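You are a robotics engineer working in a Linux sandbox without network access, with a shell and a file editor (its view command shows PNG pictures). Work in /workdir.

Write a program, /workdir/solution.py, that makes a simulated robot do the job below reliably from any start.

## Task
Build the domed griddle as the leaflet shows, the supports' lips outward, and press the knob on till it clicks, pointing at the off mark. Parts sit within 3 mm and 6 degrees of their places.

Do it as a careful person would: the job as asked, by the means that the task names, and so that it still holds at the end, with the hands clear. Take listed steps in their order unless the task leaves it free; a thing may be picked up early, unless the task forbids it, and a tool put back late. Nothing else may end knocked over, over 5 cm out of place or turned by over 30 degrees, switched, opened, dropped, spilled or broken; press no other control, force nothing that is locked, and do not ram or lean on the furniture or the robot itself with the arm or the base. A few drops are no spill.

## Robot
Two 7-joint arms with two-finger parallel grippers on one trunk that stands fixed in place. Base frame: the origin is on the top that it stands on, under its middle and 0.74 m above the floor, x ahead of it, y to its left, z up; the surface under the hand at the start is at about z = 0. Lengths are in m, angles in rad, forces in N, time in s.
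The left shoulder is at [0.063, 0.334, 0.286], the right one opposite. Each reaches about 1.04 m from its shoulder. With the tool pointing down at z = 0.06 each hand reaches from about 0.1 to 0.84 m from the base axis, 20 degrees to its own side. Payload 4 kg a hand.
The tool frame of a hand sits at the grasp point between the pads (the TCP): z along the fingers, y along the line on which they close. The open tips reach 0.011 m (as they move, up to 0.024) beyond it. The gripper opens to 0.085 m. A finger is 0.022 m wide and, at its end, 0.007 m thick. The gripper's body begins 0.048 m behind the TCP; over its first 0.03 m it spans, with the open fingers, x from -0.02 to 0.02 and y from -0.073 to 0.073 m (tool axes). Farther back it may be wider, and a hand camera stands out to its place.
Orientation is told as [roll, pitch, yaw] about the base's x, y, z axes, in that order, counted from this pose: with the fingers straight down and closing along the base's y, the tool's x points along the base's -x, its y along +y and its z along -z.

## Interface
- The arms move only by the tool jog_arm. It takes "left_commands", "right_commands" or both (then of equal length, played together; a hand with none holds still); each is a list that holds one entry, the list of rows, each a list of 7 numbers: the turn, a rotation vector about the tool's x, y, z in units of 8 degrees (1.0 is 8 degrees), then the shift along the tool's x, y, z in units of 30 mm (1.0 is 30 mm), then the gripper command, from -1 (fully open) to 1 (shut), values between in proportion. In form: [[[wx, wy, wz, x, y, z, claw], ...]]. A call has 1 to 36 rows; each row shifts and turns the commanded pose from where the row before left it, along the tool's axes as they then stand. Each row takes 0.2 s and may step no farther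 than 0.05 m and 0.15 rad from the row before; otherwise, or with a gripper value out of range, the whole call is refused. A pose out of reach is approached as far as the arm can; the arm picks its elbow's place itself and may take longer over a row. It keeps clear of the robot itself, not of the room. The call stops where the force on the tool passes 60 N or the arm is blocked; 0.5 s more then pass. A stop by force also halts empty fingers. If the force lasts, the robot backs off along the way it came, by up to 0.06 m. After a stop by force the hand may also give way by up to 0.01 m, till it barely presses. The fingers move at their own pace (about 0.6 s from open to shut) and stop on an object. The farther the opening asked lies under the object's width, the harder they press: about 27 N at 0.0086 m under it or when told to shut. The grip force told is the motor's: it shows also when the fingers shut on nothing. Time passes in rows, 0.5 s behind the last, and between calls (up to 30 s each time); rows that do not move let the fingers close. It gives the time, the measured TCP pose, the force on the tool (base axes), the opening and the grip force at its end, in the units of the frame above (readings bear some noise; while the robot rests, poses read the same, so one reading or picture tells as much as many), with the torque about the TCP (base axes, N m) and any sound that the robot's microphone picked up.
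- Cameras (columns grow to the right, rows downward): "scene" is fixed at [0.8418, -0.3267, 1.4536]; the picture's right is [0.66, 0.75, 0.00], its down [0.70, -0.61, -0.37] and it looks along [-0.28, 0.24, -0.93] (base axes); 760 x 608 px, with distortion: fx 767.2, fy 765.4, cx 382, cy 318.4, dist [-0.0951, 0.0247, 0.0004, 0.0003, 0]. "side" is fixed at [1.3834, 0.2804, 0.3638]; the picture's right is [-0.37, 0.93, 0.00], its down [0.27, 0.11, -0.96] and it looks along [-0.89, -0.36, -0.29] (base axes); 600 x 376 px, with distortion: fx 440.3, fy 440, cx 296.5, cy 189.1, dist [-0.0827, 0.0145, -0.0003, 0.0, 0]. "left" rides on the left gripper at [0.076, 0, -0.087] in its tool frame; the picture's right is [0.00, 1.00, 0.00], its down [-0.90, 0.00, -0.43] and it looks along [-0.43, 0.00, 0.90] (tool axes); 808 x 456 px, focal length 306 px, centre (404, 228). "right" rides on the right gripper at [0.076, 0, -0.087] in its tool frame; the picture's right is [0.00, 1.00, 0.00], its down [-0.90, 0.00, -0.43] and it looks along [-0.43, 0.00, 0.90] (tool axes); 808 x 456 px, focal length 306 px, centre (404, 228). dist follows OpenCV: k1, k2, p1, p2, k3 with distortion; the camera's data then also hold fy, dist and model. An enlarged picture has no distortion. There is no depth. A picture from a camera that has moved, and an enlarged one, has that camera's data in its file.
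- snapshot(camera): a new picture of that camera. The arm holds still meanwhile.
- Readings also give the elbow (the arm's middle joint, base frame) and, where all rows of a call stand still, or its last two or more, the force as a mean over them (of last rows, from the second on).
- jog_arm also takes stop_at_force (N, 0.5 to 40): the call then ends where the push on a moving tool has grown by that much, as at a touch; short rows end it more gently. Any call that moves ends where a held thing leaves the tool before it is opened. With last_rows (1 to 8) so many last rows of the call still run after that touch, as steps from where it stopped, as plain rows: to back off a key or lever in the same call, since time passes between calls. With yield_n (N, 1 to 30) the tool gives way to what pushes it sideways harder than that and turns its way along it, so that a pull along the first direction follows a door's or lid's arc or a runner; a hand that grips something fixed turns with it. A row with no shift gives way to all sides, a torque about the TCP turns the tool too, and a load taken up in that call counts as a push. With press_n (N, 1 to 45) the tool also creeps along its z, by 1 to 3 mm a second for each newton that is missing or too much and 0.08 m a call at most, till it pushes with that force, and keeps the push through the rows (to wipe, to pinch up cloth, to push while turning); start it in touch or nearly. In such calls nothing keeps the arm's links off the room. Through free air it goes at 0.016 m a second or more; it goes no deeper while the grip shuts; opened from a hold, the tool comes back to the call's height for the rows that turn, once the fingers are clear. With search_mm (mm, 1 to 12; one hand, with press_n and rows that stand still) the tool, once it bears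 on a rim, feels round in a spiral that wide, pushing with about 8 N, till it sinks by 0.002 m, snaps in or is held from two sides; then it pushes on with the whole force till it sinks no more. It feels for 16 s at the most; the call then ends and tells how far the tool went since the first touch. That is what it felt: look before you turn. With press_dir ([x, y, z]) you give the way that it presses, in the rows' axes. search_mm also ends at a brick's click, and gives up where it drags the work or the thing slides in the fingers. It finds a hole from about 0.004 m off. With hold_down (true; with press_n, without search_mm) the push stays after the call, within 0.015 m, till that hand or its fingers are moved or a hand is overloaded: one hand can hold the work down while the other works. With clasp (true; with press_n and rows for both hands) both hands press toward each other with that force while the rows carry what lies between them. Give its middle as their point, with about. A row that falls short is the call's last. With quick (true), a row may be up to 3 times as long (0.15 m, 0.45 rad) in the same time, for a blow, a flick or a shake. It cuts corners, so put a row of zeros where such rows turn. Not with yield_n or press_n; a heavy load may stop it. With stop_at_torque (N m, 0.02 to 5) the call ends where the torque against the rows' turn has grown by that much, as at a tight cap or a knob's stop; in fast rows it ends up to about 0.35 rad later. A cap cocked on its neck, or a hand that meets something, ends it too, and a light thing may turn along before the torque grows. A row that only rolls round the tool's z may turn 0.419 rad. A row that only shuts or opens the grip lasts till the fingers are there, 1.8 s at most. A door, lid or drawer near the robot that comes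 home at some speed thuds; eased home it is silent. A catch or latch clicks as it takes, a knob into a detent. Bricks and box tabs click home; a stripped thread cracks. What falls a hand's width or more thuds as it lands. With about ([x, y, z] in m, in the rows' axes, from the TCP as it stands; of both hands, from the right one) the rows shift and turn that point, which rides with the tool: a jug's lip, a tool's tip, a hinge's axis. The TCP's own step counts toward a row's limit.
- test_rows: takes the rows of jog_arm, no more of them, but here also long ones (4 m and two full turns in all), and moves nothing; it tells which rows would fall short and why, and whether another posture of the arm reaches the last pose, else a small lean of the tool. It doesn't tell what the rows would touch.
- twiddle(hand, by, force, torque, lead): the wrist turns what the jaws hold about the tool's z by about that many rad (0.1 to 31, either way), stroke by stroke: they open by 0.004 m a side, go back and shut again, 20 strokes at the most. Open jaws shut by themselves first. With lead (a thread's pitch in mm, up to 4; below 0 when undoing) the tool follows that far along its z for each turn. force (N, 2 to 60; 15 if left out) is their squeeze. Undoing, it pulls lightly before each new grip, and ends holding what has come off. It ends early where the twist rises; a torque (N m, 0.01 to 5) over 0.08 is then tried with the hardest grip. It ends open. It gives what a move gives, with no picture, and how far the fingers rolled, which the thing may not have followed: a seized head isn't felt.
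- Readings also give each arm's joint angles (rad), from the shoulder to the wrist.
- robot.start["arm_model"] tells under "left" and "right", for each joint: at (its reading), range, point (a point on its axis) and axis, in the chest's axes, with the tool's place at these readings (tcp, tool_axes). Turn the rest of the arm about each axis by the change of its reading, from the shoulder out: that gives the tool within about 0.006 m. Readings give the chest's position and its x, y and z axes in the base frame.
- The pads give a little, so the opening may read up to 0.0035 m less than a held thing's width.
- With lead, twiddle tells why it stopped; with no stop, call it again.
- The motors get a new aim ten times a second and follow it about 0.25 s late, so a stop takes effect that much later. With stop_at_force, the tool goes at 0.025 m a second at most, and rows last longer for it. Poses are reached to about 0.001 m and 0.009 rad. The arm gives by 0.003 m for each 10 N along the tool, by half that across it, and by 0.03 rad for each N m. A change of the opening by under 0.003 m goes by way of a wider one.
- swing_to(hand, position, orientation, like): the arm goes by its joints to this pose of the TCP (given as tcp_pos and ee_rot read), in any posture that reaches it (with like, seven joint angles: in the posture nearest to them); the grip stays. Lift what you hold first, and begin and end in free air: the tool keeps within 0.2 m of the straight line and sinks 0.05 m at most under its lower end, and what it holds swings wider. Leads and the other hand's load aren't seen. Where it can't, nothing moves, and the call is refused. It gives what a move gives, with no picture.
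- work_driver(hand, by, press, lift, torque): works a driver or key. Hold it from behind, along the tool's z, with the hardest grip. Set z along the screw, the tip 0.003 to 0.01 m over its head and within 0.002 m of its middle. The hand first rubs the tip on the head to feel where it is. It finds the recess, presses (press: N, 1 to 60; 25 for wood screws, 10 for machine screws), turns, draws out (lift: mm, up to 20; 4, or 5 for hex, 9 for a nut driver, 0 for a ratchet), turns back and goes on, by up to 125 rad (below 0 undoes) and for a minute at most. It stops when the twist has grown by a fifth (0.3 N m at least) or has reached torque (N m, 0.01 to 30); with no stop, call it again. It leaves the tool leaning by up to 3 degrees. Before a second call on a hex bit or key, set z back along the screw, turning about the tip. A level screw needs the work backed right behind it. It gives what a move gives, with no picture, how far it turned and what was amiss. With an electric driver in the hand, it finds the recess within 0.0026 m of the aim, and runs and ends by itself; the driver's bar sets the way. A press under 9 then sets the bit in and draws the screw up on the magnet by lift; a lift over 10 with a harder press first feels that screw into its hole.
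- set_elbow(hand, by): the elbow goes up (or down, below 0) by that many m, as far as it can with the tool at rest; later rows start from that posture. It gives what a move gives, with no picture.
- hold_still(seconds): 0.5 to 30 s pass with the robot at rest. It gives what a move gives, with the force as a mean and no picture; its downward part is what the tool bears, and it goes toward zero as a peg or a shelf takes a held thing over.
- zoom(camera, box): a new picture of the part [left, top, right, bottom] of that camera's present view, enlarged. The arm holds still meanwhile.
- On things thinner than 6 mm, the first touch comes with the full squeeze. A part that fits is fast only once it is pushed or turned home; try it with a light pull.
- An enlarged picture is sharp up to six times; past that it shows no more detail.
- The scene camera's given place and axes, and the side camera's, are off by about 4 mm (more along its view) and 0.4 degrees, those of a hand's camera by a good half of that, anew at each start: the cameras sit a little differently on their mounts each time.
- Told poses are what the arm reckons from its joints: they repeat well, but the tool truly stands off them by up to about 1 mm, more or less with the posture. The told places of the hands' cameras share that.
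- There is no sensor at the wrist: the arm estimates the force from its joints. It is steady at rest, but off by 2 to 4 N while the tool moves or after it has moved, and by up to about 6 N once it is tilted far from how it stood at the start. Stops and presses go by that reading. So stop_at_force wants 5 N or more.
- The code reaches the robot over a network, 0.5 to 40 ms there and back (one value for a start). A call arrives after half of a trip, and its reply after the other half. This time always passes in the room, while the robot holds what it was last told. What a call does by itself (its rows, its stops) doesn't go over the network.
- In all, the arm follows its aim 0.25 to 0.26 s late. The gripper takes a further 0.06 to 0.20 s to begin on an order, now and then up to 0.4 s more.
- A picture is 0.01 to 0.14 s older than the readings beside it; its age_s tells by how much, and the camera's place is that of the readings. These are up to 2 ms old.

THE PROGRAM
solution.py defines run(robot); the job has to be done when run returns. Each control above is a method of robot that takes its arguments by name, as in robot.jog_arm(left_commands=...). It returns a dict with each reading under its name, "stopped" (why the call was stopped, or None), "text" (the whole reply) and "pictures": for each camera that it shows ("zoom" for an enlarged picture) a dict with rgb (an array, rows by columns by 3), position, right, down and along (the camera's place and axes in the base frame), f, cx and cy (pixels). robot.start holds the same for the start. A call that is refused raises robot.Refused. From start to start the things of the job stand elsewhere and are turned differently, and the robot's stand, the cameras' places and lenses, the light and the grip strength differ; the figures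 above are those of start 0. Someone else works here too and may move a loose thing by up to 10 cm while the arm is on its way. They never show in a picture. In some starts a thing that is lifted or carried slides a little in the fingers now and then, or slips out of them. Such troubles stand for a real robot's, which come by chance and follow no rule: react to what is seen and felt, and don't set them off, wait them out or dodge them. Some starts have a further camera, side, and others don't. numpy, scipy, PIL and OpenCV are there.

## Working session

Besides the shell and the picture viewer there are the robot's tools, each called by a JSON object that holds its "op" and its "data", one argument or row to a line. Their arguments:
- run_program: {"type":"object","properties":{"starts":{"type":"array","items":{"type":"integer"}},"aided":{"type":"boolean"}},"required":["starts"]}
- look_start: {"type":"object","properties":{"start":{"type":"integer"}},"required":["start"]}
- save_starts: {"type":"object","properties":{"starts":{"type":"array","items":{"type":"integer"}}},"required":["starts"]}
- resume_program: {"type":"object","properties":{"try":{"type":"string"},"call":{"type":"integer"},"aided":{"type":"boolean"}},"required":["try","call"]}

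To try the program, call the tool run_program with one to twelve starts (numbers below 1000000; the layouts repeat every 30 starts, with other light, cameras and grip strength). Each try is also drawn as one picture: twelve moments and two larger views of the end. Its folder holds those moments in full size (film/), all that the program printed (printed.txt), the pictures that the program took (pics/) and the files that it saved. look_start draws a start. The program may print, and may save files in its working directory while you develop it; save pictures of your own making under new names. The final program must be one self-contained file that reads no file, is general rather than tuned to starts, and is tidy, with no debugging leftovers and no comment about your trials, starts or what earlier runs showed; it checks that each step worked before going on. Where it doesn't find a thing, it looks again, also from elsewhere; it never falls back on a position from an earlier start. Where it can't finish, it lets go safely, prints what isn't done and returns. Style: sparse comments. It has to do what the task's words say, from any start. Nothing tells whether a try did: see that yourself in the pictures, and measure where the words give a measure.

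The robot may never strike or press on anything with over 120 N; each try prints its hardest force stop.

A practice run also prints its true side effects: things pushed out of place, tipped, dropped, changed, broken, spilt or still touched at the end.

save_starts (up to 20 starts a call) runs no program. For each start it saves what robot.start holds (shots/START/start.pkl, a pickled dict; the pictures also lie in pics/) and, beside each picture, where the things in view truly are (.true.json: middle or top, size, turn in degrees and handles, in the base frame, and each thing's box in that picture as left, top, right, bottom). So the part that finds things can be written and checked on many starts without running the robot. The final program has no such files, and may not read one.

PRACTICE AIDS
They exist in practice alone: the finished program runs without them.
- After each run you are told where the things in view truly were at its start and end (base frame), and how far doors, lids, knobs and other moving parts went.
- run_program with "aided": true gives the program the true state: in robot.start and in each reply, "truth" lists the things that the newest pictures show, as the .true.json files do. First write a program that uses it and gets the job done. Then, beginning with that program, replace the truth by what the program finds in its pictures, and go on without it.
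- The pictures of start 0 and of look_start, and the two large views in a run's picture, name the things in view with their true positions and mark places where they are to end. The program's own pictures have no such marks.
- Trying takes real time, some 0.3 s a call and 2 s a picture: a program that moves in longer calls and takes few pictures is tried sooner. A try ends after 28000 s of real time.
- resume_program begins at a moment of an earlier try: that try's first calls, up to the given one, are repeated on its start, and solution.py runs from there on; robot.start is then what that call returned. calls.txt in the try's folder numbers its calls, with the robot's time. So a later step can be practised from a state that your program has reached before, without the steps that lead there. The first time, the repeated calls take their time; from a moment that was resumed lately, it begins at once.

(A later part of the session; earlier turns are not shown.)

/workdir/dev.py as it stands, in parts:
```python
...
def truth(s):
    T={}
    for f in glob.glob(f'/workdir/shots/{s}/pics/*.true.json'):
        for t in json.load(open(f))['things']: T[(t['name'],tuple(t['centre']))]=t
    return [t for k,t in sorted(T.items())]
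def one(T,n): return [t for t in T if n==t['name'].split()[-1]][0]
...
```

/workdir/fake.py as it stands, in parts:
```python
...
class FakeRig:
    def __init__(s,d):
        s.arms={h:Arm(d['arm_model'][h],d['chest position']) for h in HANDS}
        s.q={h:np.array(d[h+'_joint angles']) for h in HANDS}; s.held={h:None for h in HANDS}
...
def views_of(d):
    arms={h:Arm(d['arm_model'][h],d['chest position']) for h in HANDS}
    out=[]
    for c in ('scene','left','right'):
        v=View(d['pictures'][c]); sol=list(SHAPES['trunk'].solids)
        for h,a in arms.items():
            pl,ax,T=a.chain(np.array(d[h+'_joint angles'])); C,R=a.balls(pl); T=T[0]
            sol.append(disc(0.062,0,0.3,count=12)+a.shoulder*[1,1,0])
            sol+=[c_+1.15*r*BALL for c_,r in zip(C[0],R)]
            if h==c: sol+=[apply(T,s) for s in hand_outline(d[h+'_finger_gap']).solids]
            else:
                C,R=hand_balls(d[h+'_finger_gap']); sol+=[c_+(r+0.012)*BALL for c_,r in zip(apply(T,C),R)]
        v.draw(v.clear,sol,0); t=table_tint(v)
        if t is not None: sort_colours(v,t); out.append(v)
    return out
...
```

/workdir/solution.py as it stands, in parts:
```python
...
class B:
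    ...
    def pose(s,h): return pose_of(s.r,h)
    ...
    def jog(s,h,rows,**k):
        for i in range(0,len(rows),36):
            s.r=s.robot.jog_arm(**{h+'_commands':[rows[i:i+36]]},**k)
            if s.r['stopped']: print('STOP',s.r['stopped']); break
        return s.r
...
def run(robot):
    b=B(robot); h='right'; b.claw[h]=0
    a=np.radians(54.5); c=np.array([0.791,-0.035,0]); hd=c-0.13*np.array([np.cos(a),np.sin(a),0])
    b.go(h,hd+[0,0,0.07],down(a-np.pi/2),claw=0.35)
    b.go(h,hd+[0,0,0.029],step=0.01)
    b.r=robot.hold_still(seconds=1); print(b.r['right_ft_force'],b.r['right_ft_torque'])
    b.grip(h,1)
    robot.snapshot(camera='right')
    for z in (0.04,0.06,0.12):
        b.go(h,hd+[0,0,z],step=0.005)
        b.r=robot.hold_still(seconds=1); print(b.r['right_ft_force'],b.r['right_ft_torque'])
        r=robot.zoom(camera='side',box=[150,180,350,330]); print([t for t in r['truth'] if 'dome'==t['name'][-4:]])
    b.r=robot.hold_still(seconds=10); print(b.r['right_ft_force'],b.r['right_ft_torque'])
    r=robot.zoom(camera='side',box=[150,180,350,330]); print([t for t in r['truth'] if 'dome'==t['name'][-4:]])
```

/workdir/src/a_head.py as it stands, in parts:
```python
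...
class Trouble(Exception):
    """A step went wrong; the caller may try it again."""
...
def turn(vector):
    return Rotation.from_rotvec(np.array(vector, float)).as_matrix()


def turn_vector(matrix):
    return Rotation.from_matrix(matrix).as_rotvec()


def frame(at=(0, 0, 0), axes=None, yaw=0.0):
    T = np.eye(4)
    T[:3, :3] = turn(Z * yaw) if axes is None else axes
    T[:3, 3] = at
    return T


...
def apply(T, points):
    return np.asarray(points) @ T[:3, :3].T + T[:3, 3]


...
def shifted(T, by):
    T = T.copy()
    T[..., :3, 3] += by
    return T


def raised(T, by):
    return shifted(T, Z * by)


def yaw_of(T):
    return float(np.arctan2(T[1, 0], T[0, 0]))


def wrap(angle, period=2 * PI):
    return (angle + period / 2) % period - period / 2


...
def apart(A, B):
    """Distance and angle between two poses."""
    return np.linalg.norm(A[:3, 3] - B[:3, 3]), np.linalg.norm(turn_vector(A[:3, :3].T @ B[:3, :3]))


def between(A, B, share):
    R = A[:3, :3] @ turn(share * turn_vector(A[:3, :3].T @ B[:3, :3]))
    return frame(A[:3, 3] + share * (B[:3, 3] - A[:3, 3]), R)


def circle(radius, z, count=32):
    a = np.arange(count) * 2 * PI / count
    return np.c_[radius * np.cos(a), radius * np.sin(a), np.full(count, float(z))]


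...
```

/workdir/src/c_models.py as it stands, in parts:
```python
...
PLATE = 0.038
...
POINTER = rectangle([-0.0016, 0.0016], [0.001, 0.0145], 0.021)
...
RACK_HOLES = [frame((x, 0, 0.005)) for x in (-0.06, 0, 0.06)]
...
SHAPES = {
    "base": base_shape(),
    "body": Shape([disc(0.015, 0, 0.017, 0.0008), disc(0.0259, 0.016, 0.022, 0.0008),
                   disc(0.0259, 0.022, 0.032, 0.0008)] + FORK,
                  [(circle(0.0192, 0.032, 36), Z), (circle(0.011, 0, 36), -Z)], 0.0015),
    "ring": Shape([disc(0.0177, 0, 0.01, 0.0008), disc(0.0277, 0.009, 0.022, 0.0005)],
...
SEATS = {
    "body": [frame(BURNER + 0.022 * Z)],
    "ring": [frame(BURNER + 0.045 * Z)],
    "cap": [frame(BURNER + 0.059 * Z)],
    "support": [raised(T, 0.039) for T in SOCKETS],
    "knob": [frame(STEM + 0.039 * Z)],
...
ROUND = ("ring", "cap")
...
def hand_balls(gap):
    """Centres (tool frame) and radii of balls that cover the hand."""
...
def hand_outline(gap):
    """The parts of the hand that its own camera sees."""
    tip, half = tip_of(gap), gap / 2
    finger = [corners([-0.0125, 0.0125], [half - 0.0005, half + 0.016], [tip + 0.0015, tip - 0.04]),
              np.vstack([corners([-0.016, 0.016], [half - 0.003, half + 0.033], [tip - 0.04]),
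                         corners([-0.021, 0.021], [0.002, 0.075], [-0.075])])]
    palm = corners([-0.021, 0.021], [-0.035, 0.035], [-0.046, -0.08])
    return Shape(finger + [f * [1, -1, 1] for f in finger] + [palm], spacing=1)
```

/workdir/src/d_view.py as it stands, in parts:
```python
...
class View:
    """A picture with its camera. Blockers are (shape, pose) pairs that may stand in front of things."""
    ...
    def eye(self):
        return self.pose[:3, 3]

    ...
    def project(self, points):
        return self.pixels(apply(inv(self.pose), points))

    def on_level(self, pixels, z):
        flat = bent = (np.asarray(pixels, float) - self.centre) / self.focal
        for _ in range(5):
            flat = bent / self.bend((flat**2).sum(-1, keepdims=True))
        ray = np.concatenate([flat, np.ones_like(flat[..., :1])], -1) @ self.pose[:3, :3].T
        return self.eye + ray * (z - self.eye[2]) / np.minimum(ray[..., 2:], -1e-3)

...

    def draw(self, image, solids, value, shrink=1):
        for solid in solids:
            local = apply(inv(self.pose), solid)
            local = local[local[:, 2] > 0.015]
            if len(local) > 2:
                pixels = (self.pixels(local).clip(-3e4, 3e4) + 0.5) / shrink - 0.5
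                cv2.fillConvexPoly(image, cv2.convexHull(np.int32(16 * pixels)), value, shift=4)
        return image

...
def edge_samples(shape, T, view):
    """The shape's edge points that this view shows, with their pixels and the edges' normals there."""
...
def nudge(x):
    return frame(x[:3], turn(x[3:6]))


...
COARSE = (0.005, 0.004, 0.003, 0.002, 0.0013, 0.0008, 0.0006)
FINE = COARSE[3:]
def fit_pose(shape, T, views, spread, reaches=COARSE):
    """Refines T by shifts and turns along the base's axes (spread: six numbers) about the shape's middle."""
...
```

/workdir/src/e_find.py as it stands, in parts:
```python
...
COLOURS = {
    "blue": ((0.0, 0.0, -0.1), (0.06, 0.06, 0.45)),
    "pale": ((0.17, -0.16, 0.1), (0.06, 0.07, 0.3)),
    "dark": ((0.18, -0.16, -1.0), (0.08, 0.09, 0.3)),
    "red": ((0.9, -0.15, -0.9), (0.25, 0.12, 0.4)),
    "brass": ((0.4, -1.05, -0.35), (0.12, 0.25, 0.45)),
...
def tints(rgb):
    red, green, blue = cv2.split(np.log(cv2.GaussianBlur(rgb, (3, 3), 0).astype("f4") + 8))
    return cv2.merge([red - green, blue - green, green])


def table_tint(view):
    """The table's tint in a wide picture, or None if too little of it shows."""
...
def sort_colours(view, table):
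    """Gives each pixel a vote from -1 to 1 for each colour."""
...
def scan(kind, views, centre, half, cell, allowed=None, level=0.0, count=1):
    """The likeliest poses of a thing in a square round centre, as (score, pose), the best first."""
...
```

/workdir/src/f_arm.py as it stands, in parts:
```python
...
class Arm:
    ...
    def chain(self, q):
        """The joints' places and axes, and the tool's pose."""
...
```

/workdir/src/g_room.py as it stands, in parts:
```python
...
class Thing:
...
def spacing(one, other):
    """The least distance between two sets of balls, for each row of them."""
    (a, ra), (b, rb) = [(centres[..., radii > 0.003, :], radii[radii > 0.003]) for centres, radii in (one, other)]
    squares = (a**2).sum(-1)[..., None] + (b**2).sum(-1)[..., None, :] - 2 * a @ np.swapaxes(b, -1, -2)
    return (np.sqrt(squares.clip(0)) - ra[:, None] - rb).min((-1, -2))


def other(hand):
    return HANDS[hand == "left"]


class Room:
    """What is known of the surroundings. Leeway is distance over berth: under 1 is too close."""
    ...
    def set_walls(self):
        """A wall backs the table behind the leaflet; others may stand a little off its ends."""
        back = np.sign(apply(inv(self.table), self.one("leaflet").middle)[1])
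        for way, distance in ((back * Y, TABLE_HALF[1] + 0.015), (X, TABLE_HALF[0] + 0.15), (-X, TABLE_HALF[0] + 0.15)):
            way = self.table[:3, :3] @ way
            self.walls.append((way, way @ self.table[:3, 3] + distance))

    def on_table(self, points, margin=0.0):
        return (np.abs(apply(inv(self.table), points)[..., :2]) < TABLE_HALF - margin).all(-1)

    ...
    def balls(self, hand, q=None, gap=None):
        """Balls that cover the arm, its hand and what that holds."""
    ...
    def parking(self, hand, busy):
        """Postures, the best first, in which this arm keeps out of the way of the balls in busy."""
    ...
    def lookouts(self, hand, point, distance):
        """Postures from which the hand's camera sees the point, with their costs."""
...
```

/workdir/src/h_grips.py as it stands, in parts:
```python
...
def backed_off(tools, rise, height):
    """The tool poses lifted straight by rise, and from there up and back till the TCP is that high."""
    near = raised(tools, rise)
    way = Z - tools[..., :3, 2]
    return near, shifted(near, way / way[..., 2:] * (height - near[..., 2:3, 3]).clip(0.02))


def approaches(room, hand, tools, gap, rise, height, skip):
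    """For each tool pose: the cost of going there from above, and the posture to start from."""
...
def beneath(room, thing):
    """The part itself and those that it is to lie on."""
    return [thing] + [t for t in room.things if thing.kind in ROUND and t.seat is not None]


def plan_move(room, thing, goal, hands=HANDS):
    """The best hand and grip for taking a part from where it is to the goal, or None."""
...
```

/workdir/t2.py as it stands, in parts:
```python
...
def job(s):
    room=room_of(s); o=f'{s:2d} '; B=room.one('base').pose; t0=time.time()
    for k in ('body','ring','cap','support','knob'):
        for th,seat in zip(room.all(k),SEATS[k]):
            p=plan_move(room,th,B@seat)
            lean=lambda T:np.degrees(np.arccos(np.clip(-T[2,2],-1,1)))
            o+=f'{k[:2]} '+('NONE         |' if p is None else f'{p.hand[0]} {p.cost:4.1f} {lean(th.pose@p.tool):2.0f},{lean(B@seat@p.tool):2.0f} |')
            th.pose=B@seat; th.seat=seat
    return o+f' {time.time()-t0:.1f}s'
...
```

```bash
cd /workdir && cat >> src/e_find.py <<'EOF'
# ---------------------------------------------------------------- small parts from close by

PAINT = {"body": "pale", "ring": "brass", "cap": "dark", "knob": "dark", "support": "red"}
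RESTING = (0.003, 0.003, 0.0004, 0.01, 0.01, 0.2)


def rests(kind, at):
    """The ways in which a part can lie on a level with its middle over the point."""
    shape = SHAPES[kind]
    rolls = [0 * X, PI / 2 * X] + ([-PI / 2 * X, PI / 2 * Y, -PI / 2 * Y] if kind == "support" else [PI * X])
    for roll in rolls:
        R = turn(roll)
        lying = frame(np.r_[-(R @ shape.middle)[:2], -(shape.vertices @ R[2]).min()], R)
        for yaw in range(0, 1 if kind in ROUND and abs(R[2, 2]) > 0.5 else 360, 15):
            yield frame(at, yaw=np.radians(yaw)) @ lying


def cover(kind, view, poses, within):
    """Slides each pose along its level to where the part's outline takes in most of its colour.

    Gives for each the area (m2) of that colour gained, the outline's own area and the pose.
    """
    shape, found = SHAPES[kind], []
    scale = view.scale(apply(poses[0], shape.middle))
    shrink = max(1, round(scale / 1200))
    reach, pad = round(within * scale / shrink), round((within + 0.1) * scale / shrink)
    vote = cv2.resize(view.colours[PAINT[kind]] * view.clear, None, fx=1 / shrink, fy=1 / shrink,
                      interpolation=cv2.INTER_AREA)
    vote, rim = np.pad(vote, pad), np.ones((2 * round(0.002 * scale / shrink) + 1,) * 2, "u1")
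    for T in poses:
        pixels = (view.project(apply(T, shape.vertices)) + 0.5) / shrink - 0.5
        low, high = np.int32(pixels.min(0)) - len(rim), np.int32(pixels.max(0)) + len(rim)
        if (low + pad - reach < 0).any() or (high + pad + reach > vote.shape[::-1]).any():
            continue
        stamp = view.draw(np.zeros((high - low)[::-1], "f4"), [apply(T, s) for s in shape.solids], 1, shrink, low)
        area = stamp.sum()
        stamp -= 0.4 * (cv2.dilate(stamp, rim) - stamp)
        if kind == "knob" and T[:3, 2] @ (view.eye - T[:3, 3]) > 0.03:
            view.draw(stamp, [apply(T, POINTER)], -2, shrink, low)
        (left, top), (right, bottom) = low + pad - reach, high + pad + reach
        _, gain, _, at = cv2.minMaxLoc(cv2.matchTemplate(vote[top:bottom, left:right], stamp, cv2.TM_CCORR))
        gain += 0.4 * 0 + (stamp[stamp < 0].sum() if kind != "knob" else 0)
        middle = apply(T, shape.middle)
        moved = view.on_level(view.project(middle) + (np.array(at) - reach) * shrink, middle[2])
        found.append((gain * (shrink / scale) ** 2, area * (shrink / scale) ** 2, shifted(T, moved - middle)))
    return found


def identify(kind, views, poses, within, spread=RESTING):
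    """The best of the poses, each slid and fitted to the last view; with how well colour and edges agree."""
    shape, tried, best = SHAPES[kind], [], (-1.0, 0.0, 0.0, poses[0])
    found = sorted(cover(kind, views[-1], poses, within), key=lambda f: -f[0])
    for _, _, T in found:
        if len(tried) < (7 if kind == "support" else 4) and all(apart(T, U)[1] > 0.5 for U in tried):
            tried.append(T)
            T = cover(kind, views[-1], [T], 0.004)
            T, share = fit_pose(shape, T[0][2] if T else tried[-1], views, spread, COARSE[2:])
            for gain, area, _ in cover(kind, views[-1], [T], 0):
                best = max(best, (gain / found[0][1] + 0.6 * share, gain / area, share, T), key=lambda b: b[0])
    return Sighting(colour=best[1], edges=best[2], pose=best[3])


class Sighting(SimpleNamespace):
    """A pose, with the shares of colour and of edges that speak for it."""

    def __bool__(self):
        return bool(self.edges > 0.2 and self.colour + self.edges > 0.75)


EOF
python3 - <<'EOF'
s=open('/workdir/src/d_view.py').read()
s=s.replace('''value, shrink=1):''','''value, shrink=1, corner=0):''').replace('''/ shrink - 0.5
                cv2''','''/ shrink - 0.5 - corner
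                cv2''')
open('/workdir/src/d_view.py','w').write(s)
s=open('/workdir/src/e_find.py').read()
s=s.replace('''        gain += 0.4 * 0 + (stamp[stamp < 0].sum() if kind != "knob" else 0)
''','''        gain += stamp.sum() - area
''')
open('/workdir/src/e_find.py','w').write(s)
EOF
cat > src/j_rig.py <<'EOF'
# ---------------------------------------------------------------- the robot


def line(A, B, stride=0.04, twist=0.13):
    """Poses from A (left out) to B, one for each row."""
    distance, angle = apart(A, B)
    count = int(max(distance / stride, angle / twist)) + 1
    return [between(A, B, (k + 1) / count) for k in range(count)]


class Rig:
    """The robot's controls and cameras, spoken to in poses."""

    def __init__(self, robot):
        self.robot, self.state = robot, robot.start
        self.arms = {hand: Arm(self.state["arm_model"][hand], self.state["chest position"]) for hand in HANDS}
        self.lenses = {hand: View(self.state["pictures"][hand]) for hand in HANDS}
        self.claws, self.held = dict.fromkeys(HANDS, -1.0), dict.fromkeys(HANDS)
        self.fixes, self.tints = {}, {}

    def tool(self, hand):
        axes = Rotation.from_euler("xyz", self.state[hand + "_ee_rot"]).as_matrix() @ TOOL_DOWN
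        return frame(self.state[hand + "_tcp_pos"], axes)

    def joints(self, hand):
        return np.array(self.state[hand + "_joint angles"], float)

    def gap(self, hand):
        return float(np.clip(self.state[hand + "_finger_gap"], 0, 0.085))

    def call(self, control, **arguments):
        try:
            self.state = getattr(self.robot, control)(**arguments)
        except self.robot.Refused as refusal:
            raise Trouble(f"{control} was refused: {refusal}") from None
        return self.state["stopped"]

    def jog(self, paths, **options):
        """Takes each hand through its poses, one a row; returns why it stopped, if it did."""
        for first in range(0, len(next(iter(paths.values()))), 36):
            commands = {}
            for hand, poses in paths.items():
                poses = [self.tool(hand)] + list(poses[first:first + 36])
                steps = [inv(A) @ B for A, B in zip(poses, poses[1:])]
                rows = [np.r_[np.degrees(turn_vector(S[:3, :3])) / 8, S[:3, 3] / 0.03, self.claws[hand]] for S in steps]
                commands[hand + "_commands"] = [np.array(rows).tolist()]
            if self.call("jog_arm", **commands, **options):
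                return self.state["stopped"]
        return None

    def move(self, hand, *poses, stride=0.04, **options):
        poses = [self.tool(hand), *poses]
        return self.jog({hand: sum((line(A, B, stride) for A, B in zip(poses, poses[1:])), [])}, **options)

    def settle(self, hand, T, within=0.0003):
        """Brings the tool onto T by small corrections."""
        for _ in range(3):
            distance, angle = apart(self.tool(hand), T)
            if distance < within and angle < 20 * within:
                return
            if self.move(hand, T, stride=0.01):
                raise Trouble("the hand met something")

    def fingers(self, gaps):
        """Opens each hand to its gap; 0 shuts it."""
        self.claws.update({hand: float(np.clip(1 - gap / 0.0425, -1, 1)) for hand, gap in gaps.items()})
        self.jog({hand: [self.tool(hand)] for hand in gaps})

    def swing(self, hand, goal):
        """Goes to a posture along the straight line of the joints, in legs short enough to stay on it."""
        arm, start = self.arms[hand], self.joints(hand)
        way = arm.chain(np.linspace(start, goal, 12))[2][:, :3, 3]
        if np.linalg.norm(way - np.linspace(way[0], way[-1], 12), axis=1).max() > 0.14 or \
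                way[:, 2].min() < min(way[0, 2], way[-1, 2]) - 0.03:
            return self.swing(hand, (start + goal) / 2) or self.swing(hand, goal)
        T = arm.tool(goal)
        return self.call("swing_to", hand=hand, position=T[:3, 3].tolist(), like=goal.tolist(),
                         orientation=Rotation.from_matrix(T[:3, :3] @ TOOL_DOWN).as_euler("xyz").tolist())

    def view(self, camera, picture, wide=True):
        """The picture as a view, with the robot itself blanked out and the colours sorted."""
        view = View(picture, self.fixes.get(camera), self.tool(camera) if camera in HANDS else None)
        solids = list(SHAPES["trunk"].solids)
        for hand, arm in self.arms.items():
            centres, radii = arm.balls(arm.chain(self.joints(hand))[0])
            solids.append(SHAPES["column"].vertices * 1.1 + arm.shoulder * [1, 1, 0])
            solids += [c + 1.15 * r * BALL for c, r in zip(centres[0], radii)]
            if hand == camera:
                solids += [apply(view.tool, s) for s in hand_outline(self.gap(hand))]
            else:
                centres, radii = hand_balls(self.gap(hand))
                solids += [c + (r + 0.012) * BALL for c, r in zip(apply(self.tool(hand), centres), radii)]
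        view.draw(view.clear, solids, 0)
        tint = table_tint(view) if wide else None
        if tint is not None:
            self.tints[camera] = tint
        if camera in self.tints:
            sort_colours(view, self.tints[camera])
        else:
            view.colours = dict.fromkeys(COLOURS, np.zeros(view.clear.shape, "f4"))
        return view

    def snapshot(self, camera):
        return self.view(camera, self.robot.snapshot(camera=camera)["pictures"][camera])

    def zoom(self, hand, points, margin):
        """An enlarged view that takes in the points with that margin (m) round them."""
        lens = self.lenses[hand]
        lens.pose = self.tool(hand) @ frame(CAMERA_AT, CAMERA_AXES) @ self.fixes.get(hand, np.eye(4))
        pixels = lens.project(np.vstack([points + margin * way for way in BALL]))
        low, high = pixels.min(0), pixels.max(0)
        size = lens.size * np.clip(((high - low) / lens.size).max(), 1 / 6, 1)
        corner = np.clip((low + high - size) / 2, 0, lens.size - size)
        box = [int(v) for v in (*corner, *(corner + size))]
        return self.view(hand, self.robot.zoom(camera=hand, box=box)["pictures"]["zoom"], wide=False)


EOF
sed -i 's/    return Shape(finger + \[f \* \[1, -1, 1\] for f in finger\] + \[palm\], spacing=1)/    return finger + [f * [1, -1, 1] for f in finger] + [palm]/' src/c_models.py
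sed -i "s/hand_outline(d\[h+'_finger_gap'\]).solids/hand_outline(d[h+'_finger_gap'])/" fake.py
cat > src/k_worker.py <<'EOF'
# ---------------------------------------------------------------- getting about and looking

# How many there are of each kind, and the score from which a sighting counts; big things come first.
WANTED = {"base": (1, 0.4), "dome": (1, 0.25), "leaflet": (1, 0.55), "rack": (1, 0.35), "ring": (1, 0.45),
          "support": (3, 0.3), "cap": (1, 0.42), "body": (1, 0.48), "knob": (1, 0.5)}
LEVEL = (0.004, 0.004, 0.0003, 0.002, 0.002, 0.03)


class Worker:
    """Moves the arms about the room and keeps the room's picture up to date."""

    def __init__(self, robot):
        self.rig = Rig(robot)
        self.room = Room(self.rig)

    def go(self, hand, goal):
        """Takes the arm to a posture, the other one making way where needed."""
        self.make_way(hand, goal)
        self.travel(hand, goal)

    def travel(self, hand, goal):
        rig = self.rig
        for _ in range(3):
            if apart(rig.tool(hand), rig.arms[hand].tool(goal))[0] < 0.003 and np.abs(rig.joints(hand) - goal).max() < 0.02:
                return
            route = self.room.route(hand, goal)
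            if route is None:
                break
            for q in route:
                stopped = rig.swing(hand, q)
                if stopped:
                    raise Trouble(stopped)
                if np.abs(rig.joints(hand) - q).max() > 0.15:
                    break
            else:
                return
        raise Trouble(f"the {hand} arm has no free way")

    def make_way(self, hand, goal):
        room, idle = self.room, other(hand)
        busy = room.balls(hand, np.linspace(self.rig.joints(hand), goal, 6))
        if spacing(busy, room.balls(idle))[1:].min() > 0.075:
            return
        for q in room.parking(idle, busy)[:24:4]:
            if room.route(idle, q):
                return self.travel(idle, q)

    def visit(self, point, distance, hands=HANDS):
        """Brings a hand's camera to bear on the point; returns that hand."""
        options = [(cost + 0.3 * (hand not in self.rig.fixes), hand, q)
                   for hand in hands for q, cost in zip(*self.room.lookouts(hand, point, distance))]
        for _, hand, q in sorted(options, key=lambda o: o[0])[:40:10]:
            self.make_way(hand, q)
            if self.room.route(hand, q):
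                self.travel(hand, q)
                return hand
        raise Trouble("a place can't be looked at")

    def behind(self, views, thing):
        """The views, told what may hide the thing."""
        for view in views:
            view.blockers = [(t.shape, t.pose) for t in self.room.things if t is not thing and t.kind != "trunk"
                             and np.linalg.norm(t.middle - thing.middle) < t.shape.radius + thing.shape.radius + 0.06]
        return views

    def spot(self, views, refuted=()):
        """Adds the missing things that the views show."""
        room = self.room
        for kind, (count, sure) in WANTED.items():
            known = [t.middle for t in room.things if t.kind in PAINT] + [p for k, p in refuted if k == kind]

            def allowed(points, _):
                free = room.on_table(points)
                for middle in known if kind in PAINT else ():
                    free &= np.linalg.norm(points - middle * [1, 1, 0], axis=-1) > 0.028
                return free

            missing = count - len(room.all(kind))
            cell = 0.004 if kind in PAINT else 0.006
            for score, T in scan(kind, views, room.table[:2, 3], 0.72, cell, allowed, count=missing) if missing else ():
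                if score > sure:
                    thing = Thing(kind, T)
                    if kind in ("leaflet", "rack", "dome"):
                        thing.pose = fit_pose(thing.shape, T, self.behind(views, thing), LEVEL, (0.012, 0.008, 0.005, 0.003))[0]
                    room.things.append(thing)
            for thing, view in itertools.product(room.all(kind) if kind in ("base", "dome", "leaflet") else (), views):
                view.draw(view.clear, [apply(thing.pose, s) for s in thing.shape.solids], 0)

    def survey(self):
        rig, room = self.rig, self.room
        views = [rig.view(camera, rig.state["pictures"][camera]) for camera in ("scene", *HANDS)]
        room.table = scan("table", views, (0.35, 0), 0.5, 0.012)[0][1]
        self.spot(views)
        room.set_walls()

    def move_base(self, T):
        base = self.room.one("base")
        for thing in self.room.things:
            if thing.seat is not None:
                thing.pose = T @ inv(base.pose) @ thing.pose
        base.pose = T

    def calibrate(self, hand):
        """Finds how the hand's camera sits on its mount, from three views of the base."""
        rig, room, base, views = self.rig, self.room, self.room.one("base"), []
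        if hand in rig.fixes:
            return
        for offset in circle(0.04, PLATE, 3):
            q, cost = room.lookouts(hand, apply(base.pose, offset), 0.27)
            axes = rig.arms[hand].chain(q)[2][:, :3, 0]
            cost = cost + sum(2 * (axes @ view.tool[:3, 0] - 0.1).clip(0) for view in views)
            self.go(hand, q[cost.argmin()])
            views += self.behind([rig.snapshot(hand)], base)
        self.move_base(scan("base", views, base.middle, 0.13, 0.004)[0][1])

        def poses(x):
            T = base.pose @ frame((*x[6:8], 0), yaw=x[8])
            return [view.told @ inv(nudge(x[:6])) @ inv(view.told) @ T for view in views]

        x, share = fit_edges(base.shape, views, poses, [0.003] * 3 + [0.005] * 3 + [0.005, 0.005, 0.05], (0.008,) + COARSE)
        if share < 0.35:
            raise Trouble("the base doesn't show clearly")
        rig.fixes[hand] = nudge(x[:6])
        self.move_base(base.pose @ frame((*x[6:8], 0), yaw=x[8]))

    def measure_base(self, views, reaches=COARSE):
        base = self.room.one("base")
        T, share = fit_pose(base.shape, base.pose, self.behind(views, base), LEVEL, reaches)
        if share < 0.3:
            raise Trouble("the base isn't where it was")
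        self.move_base(T)

    def examine(self, thing, views, within):
        """Finds how a loose part lies, near where it is thought to be."""
        room, at = self.room, thing.middle * [1, 1, 0]
        base, rack = room.one("base"), room.one("rack")
        poses = list(rests(thing.kind, at + PLATE * Z * (base.distance(at + 0.02 * Z) < 0)))
        if rack and thing.kind == "support":
            holes = [rack.pose @ T @ frame(yaw=yaw) for T in RACK_HOLES for yaw in (0, PI)]
            poses += [T for T in holes if np.linalg.norm(T[:2, 3] - at[:2]) < within + 0.01]
        seen = identify(thing.kind, self.behind(views, thing), poses, within)
        if seen:
            thing.pose = seen.pose
        return seen


EOF
cat > src/m_job.py <<'EOF'
# ---------------------------------------------------------------- the job

# How far above its seat a part is still clear of it.
ENTRY = {"body": 0.029, "ring": 0.009, "cap": 0.008, "support": 0.011, "knob": 0.014}


class Job(Worker):
    def study(self, thing, hands):
        """Looks at a part and its neighbours from close by."""
        hand = self.visit(thing.middle, 0.22, hands)
        views = [self.rig.snapshot(hand)]
        for near in self.room.things:
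            if np.linalg.norm(near.middle - thing.middle) < 0.07 + near.shape.radius * 2 and near.seat is None:
                if near.kind == "rack":
                    near.pose = fit_pose(near.shape, near.pose, self.behind(views, near), LEVEL, (0.012, 0.008) + COARSE)[0]
        for near in self.room.things:
            if np.linalg.norm(near.middle - thing.middle) < 0.13 and near.seat is None and near.kind in PAINT:
                if not self.examine(near, views, 0.022) and near is thing:
                    raise Trouble(f"the {thing.kind} isn't where it was")

    def take(self, thing, goal):
        rig, room = self.rig, self.room
        plan = plan_move(room, thing, goal)
        hands = [plan.hand] if plan else HANDS
        self.calibrate(hands[0])
        self.study(thing, hands[:1])
        for _ in range(4):
            plan = plan_move(room, thing, goal)
            if plan is None:
                raise Trouble(f"no grip suits the {thing.kind}")
            hand, before = plan.hand, thing.pose
            self.calibrate(hand)
            rig.fingers({hand: plan.width + SPARE})
            self.go(hand, plan.start)
            views = [rig.zoom(hand, thing.middle, 0.045)]
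            if not self.examine(thing, views, 0.012):
                raise Trouble(f"the {thing.kind} isn't where it was")
            if thing.kind in ROUND:
                thing.pose = thing.pose @ frame(yaw=yaw_of(inv(thing.pose) @ before))
            distance, angle = apart(before, thing.pose)
            if distance < 0.004 and angle < 0.2:
                break
        tool = thing.pose @ plan.tool
        near, far = backed_off(tool, 0.03, 0.115)
        rig.move(hand, far)
        if rig.move(hand, near, tool, stride=0.005, stop_at_force=7):
            raise Trouble("the hand met something")
        rig.settle(hand, tool, 0.0006)
        rig.fingers({hand: 0})
        if abs(rig.gap(hand) - plan.width + 0.001) > 0.003:
            raise Trouble(f"the {thing.kind} isn't gripped")
        rig.held[hand] = thing, inv(plan.tool)
        room.things.remove(thing)
        if rig.move(hand, near, far, stride=0.015):
            raise Trouble("the lift was stopped")
        return hand

    def in_hand(self, hand, view):
        thing, grip = self.rig.held[hand]
        shape, pivot = thing.shape, frame(apply(grip, GRIPS[thing.kind][2] * Z))
        view.blockers = []
        spread = (0.003, 0.0005, 0.003, 0.01, 0.1, 0.02, 0.2 if thing.kind in ("body", "knob") else 1e-4)

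        def held(x):
            return pivot @ nudge(x) @ inv(pivot) @ grip @ frame(yaw=x[6])

        x, share = fit_edges(shape, [view], lambda y: [view.tool @ held(y)], spread, COARSE[1:])
        self.rig.held[hand] = thing, held(x)
        thing.pose = view.tool @ held(x)
        return share

    def insert(self, hand, thing, seat):
        rig, room, base = self.rig, self.room, self.room.one("base")
        grip, entry = rig.held[hand][1], ENTRY[thing.kind]
        spins = [frame(yaw=a) for a in np.radians(range(0, 360 if thing.kind in ROUND else 1, 15))]
        tools = base.pose @ seat @ np.array(spins) @ inv(grip)
        cost, start = approaches(room, hand, tools, rig.gap(hand) + 0.008, 0.03, 0.15, beneath(room, thing))
        seat = seat @ spins[cost.argmin()]
        self.go(hand, start[cost.argmin()])
        self.measure_base([rig.snapshot(hand)])
        rig.move(hand, raised(base.pose @ seat, entry + 0.012) @ inv(grip))
        wide = rig.snapshot(hand)
        close = rig.zoom(hand, np.array([apply(wide.tool @ grip, thing.shape.middle), (base.pose @ seat)[:3, 3] + entry * Z]), 0.035)
        self.in_hand(hand, close)
        room.things.append(thing)
        self.measure_base([wide, close], FINE)
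        room.things.remove(thing)
        tool = base.pose @ seat @ inv(rig.held[hand][1])
        rig.settle(hand, raised(tool, entry + 0.004))
        rig.move(hand, raised(tool, -0.004), stride=0.002, stop_at_force=7)
        if thing.kind == "knob":
            rig.jog({hand: [rig.tool(hand)] * 8}, press_n=30, press_dir=(-Z @ rig.tool(hand)[:3, :3]).tolist())
        thing.pose = rig.tool(hand) @ rig.held[hand][1]
        rig.fingers({hand: rig.gap(hand) + 0.01})
        rig.held[hand], thing.seat = None, seat
        room.things.append(thing)
        rig.move(hand, *backed_off(rig.tool(hand), 0.03, 0.14), stride=0.015)
        views = self.behind([rig.zoom(hand, thing.middle, 0.045)], thing)
        thing.pose, share = fit_pose(thing.shape, thing.pose, views, (0.002, 0.002, 0.003, 0.03, 0.03, 0.1))

    def build(self):
        self.survey()
        room = self.room
        for kind in ("body", "ring", "cap", "support", "knob"):
            for thing, seat in zip(room.all(kind), SEATS[kind]):
                hand = self.take(thing, room.one("base").pose @ seat)
                self.insert(hand, thing, seat)


def run(robot):
    Job(robot).build()
EOF
cat > devhook.py <<'EOF'


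# ================= dev tracing =================
import pickle, time, traceback
np.set_printoptions(precision=4, suppress=True, linewidth=200)
LOG = open("log.txt", "w")
DEV = SimpleNamespace(truth={}, rig=None, n=0, views=[], calls=0)
def log(*a):
    print(f"[{DEV.calls:3d} {DEV.rig.state['clock'] if DEV.rig else 0:6.1f}]", *a, file=LOG, flush=True)
def mm(v): return np.round(np.array(v) * 1e3, 1)
def ps(T): return f"{mm(T[:3,3])} yaw{np.degrees(yaw_of(T)):.1f} up{np.round(T[2,:3],2)}"
class Spy:
    def __init__(s, robot): s.robot = robot; s.start = robot.start; s.Refused = robot.Refused; s.note(robot.start)
    def note(s, r):
        for t in r.get("truth", []) or []:
            k = t["name"].split()[-1]
            L = DEV.truth.setdefault(k, [])
            L[:] = [u for u in L if k == "support" and np.linalg.norm(np.array(u["centre"]) - t["centre"]) > 0.01] + [t]
    def __getattr__(s, name):
        def f(**k):
            DEV.calls += 1
            try: r = getattr(s.robot, name)(**k)
            except s.robot.Refused as e: log("REFUSED", name, e); raise
            s.note(r)
            if name not in ("zoom", "snapshot"):
                hs = [h for h in HANDS if h + "_commands" in k or k.get("hand") == h]
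                o = {a: b for a, b in k.items() if "commands" not in a and a not in ("position", "orientation", "like", "hand", "press_dir")}
                n = max([len(k[h + "_commands"][0]) for h in HANDS if h + "_commands" in k] + [0])
                extra = [l for l in r["text"].split("\n") if not l.startswith(("left_", "right_", "clock", "chest")) and l.strip()]
                log("  .", name, n, o, *[f"{h[0]} {mm(r[h+'_tcp_pos'])} F{np.round(r[h+'_ft_force'],1)} g{r[h+'_finger_gap']}" for h in hs],
                    f"dq{np.abs(np.array(k['like'])-r[k['hand']+'_joint angles']).max():.3f}" if "like" in k else "", "STOP " + r["stopped"] if r["stopped"] else "", " | ".join(extra)[:260] if not r["stopped"] else "")
            return r
        return f
def versus(kind, T):
    c = apply(T, SHAPES[kind].middle); L = DEV.truth.get(kind, [])
    if not L: return ""
    t = min(L, key=lambda t: np.linalg.norm(c - t["centre"]))
    return f" ERR{mm(c - t['centre'])} dyaw{np.degrees(wrap(yaw_of(T) - np.radians(t['yaw']))):.1f} tilt{t['tilt']}"
def trace(owner, name, show=None):
    f = getattr(owner, name) if owner else globals()[name]
    def g(*a, **k):
        t0 = time.process_time()
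        if not show: log(">", name, *[x.kind if isinstance(x, Thing) else x for x in a[1:] if isinstance(x, (Thing, str))])
        try: r = f(*a, **k)
        except Trouble as e: log("!", name, e); raise
        if show: log(name, show(r, *a, **k), f"{time.process_time()-t0:.1f}s")
        return r
    setattr(owner, name, g) if owner else globals().__setitem__(name, g)
def draw_fit(tag, shape, T, view):
    im = view.rgb.copy(); im[view.clear == 0] = im[view.clear == 0] // 4 * 3 + np.array([0, 0, 60], "u1")
    for u in edge_samples(shape, T, view)[1]: cv2.circle(im, (int(u[0] * 16), int(u[1] * 16)), 12, (0, 255, 0), -1, cv2.LINE_AA, 4)
    DEV.n += 1; cv2.imwrite(f"f{DEV.calls:03d}_{DEV.n:03d}_{tag}.jpg", im[..., ::-1], [cv2.IMWRITE_JPEG_QUALITY, 88])
def kind_of(shape): return [k for k, s in SHAPES.items() if s is shape][0]
_view = Rig.view
def view(self, camera, picture, wide=True):
    DEV.rig = self; v = _view(self, camera, picture, wide); v.tag = DEV.calls
    pic = {k: x for k, x in picture.items() if k != "rgb"}
    DEV.views.append(dict(call=DEV.calls, camera=camera, pic=pic, png=cv2.imencode(".png", picture["rgb"])[1], clear=cv2.imencode(".png", v.clear)[1], fix=self.fixes.get(camera), tool=v.tool, tint=self.tints.get(camera), wide=wide,
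                          held={h: (l[0].kind, l[1]) for h, l in self.held.items() if l}, things=[(t.kind, t.pose, t.seat) for t in DEV.room.things], truth={k: list(x) for k, x in DEV.truth.items()}))
    return v
Rig.view = view
_room = Room.__init__
def room_init(self, rig): _room(self, rig); DEV.room = self; DEV.rig = rig
Room.__init__ = room_init
def show_examine(r, s, thing, views, *a, **k):
    draw_fit("ex_" + thing.kind, thing.shape, r.pose, views[-1])
    return f"{thing.kind} {bool(r)} col{r.colour:.2f} edg{r.edges:.2f} {ps(r.pose)}{versus(thing.kind, r.pose)}"
trace(Worker, "examine", show_examine)
def show_base(r, s, views, *a, **k):
    b = s.room.one("base"); draw_fit("base", b.shape, b.pose, views[-1]); return f"{ps(b.pose)}{versus('base', b.pose)} share{DEV.share:.2f}"
trace(Worker, "measure_base", show_base)
_fe = fit_edges
def fit_edges(*a, **k):
    r = _fe(*a, **k); DEV.share = r[1]; DEV.x = r[0]; return r
_cal = Worker.calibrate
def cal(s, hand):
    new = hand not in s.rig.fixes; _cal(s, hand)
    if new: log("calibrate", hand, mm(DEV.x[:3]), np.degrees(DEV.x[3:6]), f"share{DEV.share:.2f}", ps(s.room.one("base").pose), versus("base", s.room.one("base").pose))
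Worker.calibrate = cal
def show_held(r, s, hand, view, *a, **k):
    if not s.rig.held[hand]: return "gone"
    t, g = s.rig.held[hand]; draw_fit("held_" + t.kind, t.shape, view.tool @ g, view)
    return f"{t.kind} {r} x{mm(DEV.x[:3])} {np.round(np.degrees(DEV.x[3:]),1)}{versus(t.kind, view.tool @ g)}"
trace(Job, "in_hand", show_held)
trace(None, "plan_move", lambda r, room, t, goal, *a, **k: f"{t.kind} " + (f"{r.hand} c{r.cost:.1f} w{r.width} lean{np.degrees(np.arccos(-(t.pose @ r.tool)[2,2]-1e-9*np.sign(-(t.pose @ r.tool)[2,2]))):.0f} q{np.round(r.start,2)}" if r else "NONE"))
trace(Room, "route", lambda r, s, hand, goal: f"{hand} {len(r) if r else None}")
trace(Rig, "settle", lambda r, s, hand, T, *a: f"{mm(s.tool(hand)[:3,3]-T[:3,3])} {np.round(np.degrees(turn_vector(s.tool(hand)[:3,:3] @ T[:3,:3].T)),2)}")
trace(Worker, "spot", lambda r, s, *a, **k: "\n      ".join([""] + [f"{t.kind} {ps(t.pose)}{versus(t.kind, t.pose)}" for t in s.room.things[3:]]))
def show_insert(r, s, hand, thing, seat, *a):
    B = s.room.one("base").pose
    return f"{thing.kind} off {ps(inv(B @ seat) @ thing.pose)} share{DEV.share:.2f}{versus(thing.kind, thing.pose)}"
trace(Job, "insert", show_insert)
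for n in ("take", "study"): trace(Job, n)
_run = run
def run(robot):
    try: _run(Spy(robot))
    except Exception: log(traceback.format_exc()); print(traceback.format_exc()[-600:])
    finally:
        pickle.dump(DEV.views, open("views.pkl", "wb")); print("calls", DEV.calls, "clock", DEV.rig.state["clock"])
EOF
cat > build.sh <<'EOF'
#!/bin/sh
cd /workdir; cat src/*.py > solution.py
[ "$1" = dev ] && cat devhook.py >> solution.py
python3 -m py_compile solution.py && rm -rf __pycache__
EOF
./build.sh dev; echo ok
```

```text
ok
```

{"op": "run_program", "data": {
  "starts": [2,12,21],
  "aided": true
}}

```text
start 2: the program ran to its end; ended at 20 s after 8 calls; force stops 0; side effects: none; picture: runs/011_start2/film.png
truly, at the start (base frame, m): griddle base middle [0.281, 0.113, 0.034], turned -84.0 degrees; burner body middle [0.187, -0.151, 0.016], turned 99.0 degrees; flame ring middle [0.102, -0.117, 0.011], turned 175.0 degrees; burner cap middle [0.497, -0.299, 0.009], turned 27.0 degrees; dome support middle [0.357, -0.15, 0.026], turned -173.0 degrees; dome support middle [0.411, -0.048, 0.026], turned 101.0 degrees; dome support middle [0.434, -0.178, 0.026], turned 77.0 degrees; griddle dome middle [0.284, 0.458, 0.028], turned 20.0 degrees; control knob middle [0.26, -0.103, 0.011], turned -115.0 degrees; leaflet middle [0.571, 0.078, 0.133], turned -89.0 degrees
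truly, at the end (base frame, m): griddle base middle [0.281, 0.113, 0.034], turned -84.0 degrees; burner body middle [0.187, -0.151, 0.016], turned 99.0 degrees; flame ring middle [0.102, -0.117, 0.011], turned 175.0 degrees; burner cap middle [0.497, -0.299, 0.009], turned 27.0 degrees; dome support middle [0.357, -0.15, 0.026], turned -173.0 degrees; dome support middle [0.411, -0.048, 0.026], turned 101.0 degrees; dome support middle [0.434, -0.178, 0.026], turned 77.0 degrees; griddle dome middle [0.284, 0.458, 0.028], turned 20.0 degrees; control knob middle [0.26, -0.103, 0.011], turned -115.0 degrees; leaflet middle [0.571, 0.078, 0.133], turned -89.0 degrees
ion.py", line 1342, in run
    Job(robot).build()
    ~~~~~~~~~~~~~~~~^^
  File "solution.py", line 1337, in build
    hand = self.take(thing, room.one("base").pose @ seat)
  File "solution.py", line 1386, in g
    try: r = f(*a, **k)
             ~^^^^^^^^^
  File "solution.py", line 1257, in take
    self.study(thing, hands[:1])
    ~~~~~~~~~~^^^^^^^^^^^^^^^^^^
  File "solution.py", line 1386, in g
    try: r = f(*a, **k)
             ~^^^^^^^^^
  File "solution.py", line 1250, in study
    raise Trouble(f"the {thing.kind} isn't where it was")
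<run_path>.Trouble: the body isn't where it was

calls 8 clock 20.4

start 12: the program ran to its end; ended at 262 s after 174 calls; force stops 0; side effects: none; picture: runs/011_start12/film.png
truly, at the start (base frame, m): griddle base middle [0.485, -0.014, 0.034], turned 29.0 degrees; burner body middle [0.232, 0.039, 0.016], turned -30.0 degrees; flame ring middle [0.147, -0.061, 0.011], turned -117.0 degrees; burner cap middle [0.248, -0.314, 0.009], turned 104.0 degrees; dome support middle [0.328, -0.242, 0.026], turned -128.0 degrees; dome support middle [0.22, -0.185, 0.031], turned 0.0 degrees; dome support middle [0.108, -0.249, 0.026], turned -105.0 degrees; griddle dome middle [0.862, -0.022, 0.028], turned 178.0 degrees; control knob middle [0.265, -0.085, 0.011], turned -68.0 degrees; leaflet middle [0.575, -0.35, 0.133], turned -176.0 degrees
truly, at the end (base frame, m): griddle base middle [0.485, -0.014, 0.034], turned 29.0 degrees; burner body middle [0.48, 0.009, 0.04], turned 30.0 degrees; flame ring middle [0.474, 0.005, 0.059], turned -73.0 degrees; burner cap middle [0.474, 0.004, 0.072], turned 118.0 degrees; dome support middle [0.424, -0.078, 0.067], turned -121.0 degrees; dome support middle [0.571, 0.004, 0.067], turned -1.0 degrees; dome support middle [0.427, 0.09, 0.067], turned -61.0 degrees; griddle dome middle [0.862, -0.022, 0.028], turned 178.0 degrees; control knob middle [0.265, -0.085, 0.011], turned -68.0 degrees; leaflet middle [0.575, -0.35, 0.133], turned -176.0 degrees
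Traceback (most recent call last):
  File "solution.py", line 1438, in run
    try: _run(Spy(robot))
         ~~~~^^^^^^^^^^^^
  File "solution.py", line 1342, in run
    Job(robot).build()
    ~~~~~~~~~~~~~~~~^^
  File "solution.py", line 1337, in build
    hand = self.take(thing, room.one("base").pose @ seat)
  File "solution.py", line 1386, in g
    try: r = f(*a, **k)
             ~^^^^^^^^^
  File "solution.py", line 1261, in take
    raise Trouble(f"no grip suits the {thing.kind}")
<run_path>.Trouble: no grip suits the knob

calls 174 clock 262.3

start 21: the program ran to its end; ended at 212 s after 139 calls; force stops 0; side effects: none; picture: runs/011_start21/film.png
truly, at the start (base frame, m): griddle base middle [0.544, 0.011, 0.034], turned -94.0 degrees; burner body middle [0.317, 0.071, 0.016], turned -138.0 degrees; flame ring middle [0.2, 0.047, 0.011], turned 53.0 degrees; burner cap middle [0.056, -0.104, 0.009], turned 135.0 degrees; dome support middle [0.261, -0.289, 0.026], turned 25.0 degrees; dome support middle [0.22, -0.185, 0.031], turned 0.0 degrees; dome support middle [0.187, -0.293, 0.026], turned -48.0 degrees; griddle dome middle [0.863, 0.029, 0.028], turned 64.0 degrees; control knob middle [0.223, -0.068, 0.011], turned 25.0 degrees; leaflet middle [0.599, -0.286, 0.133], turned -176.0 degrees
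truly, at the end (base frame, m): griddle base middle [0.544, 0.011, 0.034], turned -94.0 degrees; burner body middle [0.566, 0.002, 0.04], turned -94.0 degrees; flame ring middle [0.2, 0.047, 0.011], turned 53.0 degrees; burner cap middle [0.565, 0.011, 0.058], turned 132.0 degrees; dome support middle [0.524, 0.098, 0.067], turned 116.0 degrees; dome support middle [0.511, -0.07, 0.067], turned -124.0 degrees; dome support middle [0.663, 0.003, 0.067], turned -5.0 degrees; griddle dome middle [0.863, 0.029, 0.028], turned 64.0 degrees; control knob middle [0.223, -0.068, 0.011], turned 25.0 degrees; leaflet middle [0.599, -0.286, 0.133], turned -176.0 degrees
Traceback (most recent call last):
  File "solution.py", line 1438, in run
    try: _run(Spy(robot))
         ~~~~^^^^^^^^^^^^
  File "solution.py", line 1342, in run
    Job(robot).build()
    ~~~~~~~~~~~~~~~~^^
  File "solution.py", line 1337, in build
    hand = self.take(thing, room.one("base").pose @ seat)
  File "solution.py", line 1386, in g
    try: r = f(*a, **k)
             ~^^^^^^^^^
  File "solution.py", line 1261, in take
    raise Trouble(f"no grip suits the {thing.kind}")
<run_path>.Trouble: no grip suits the knob

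calls 139 clock 211.9
```

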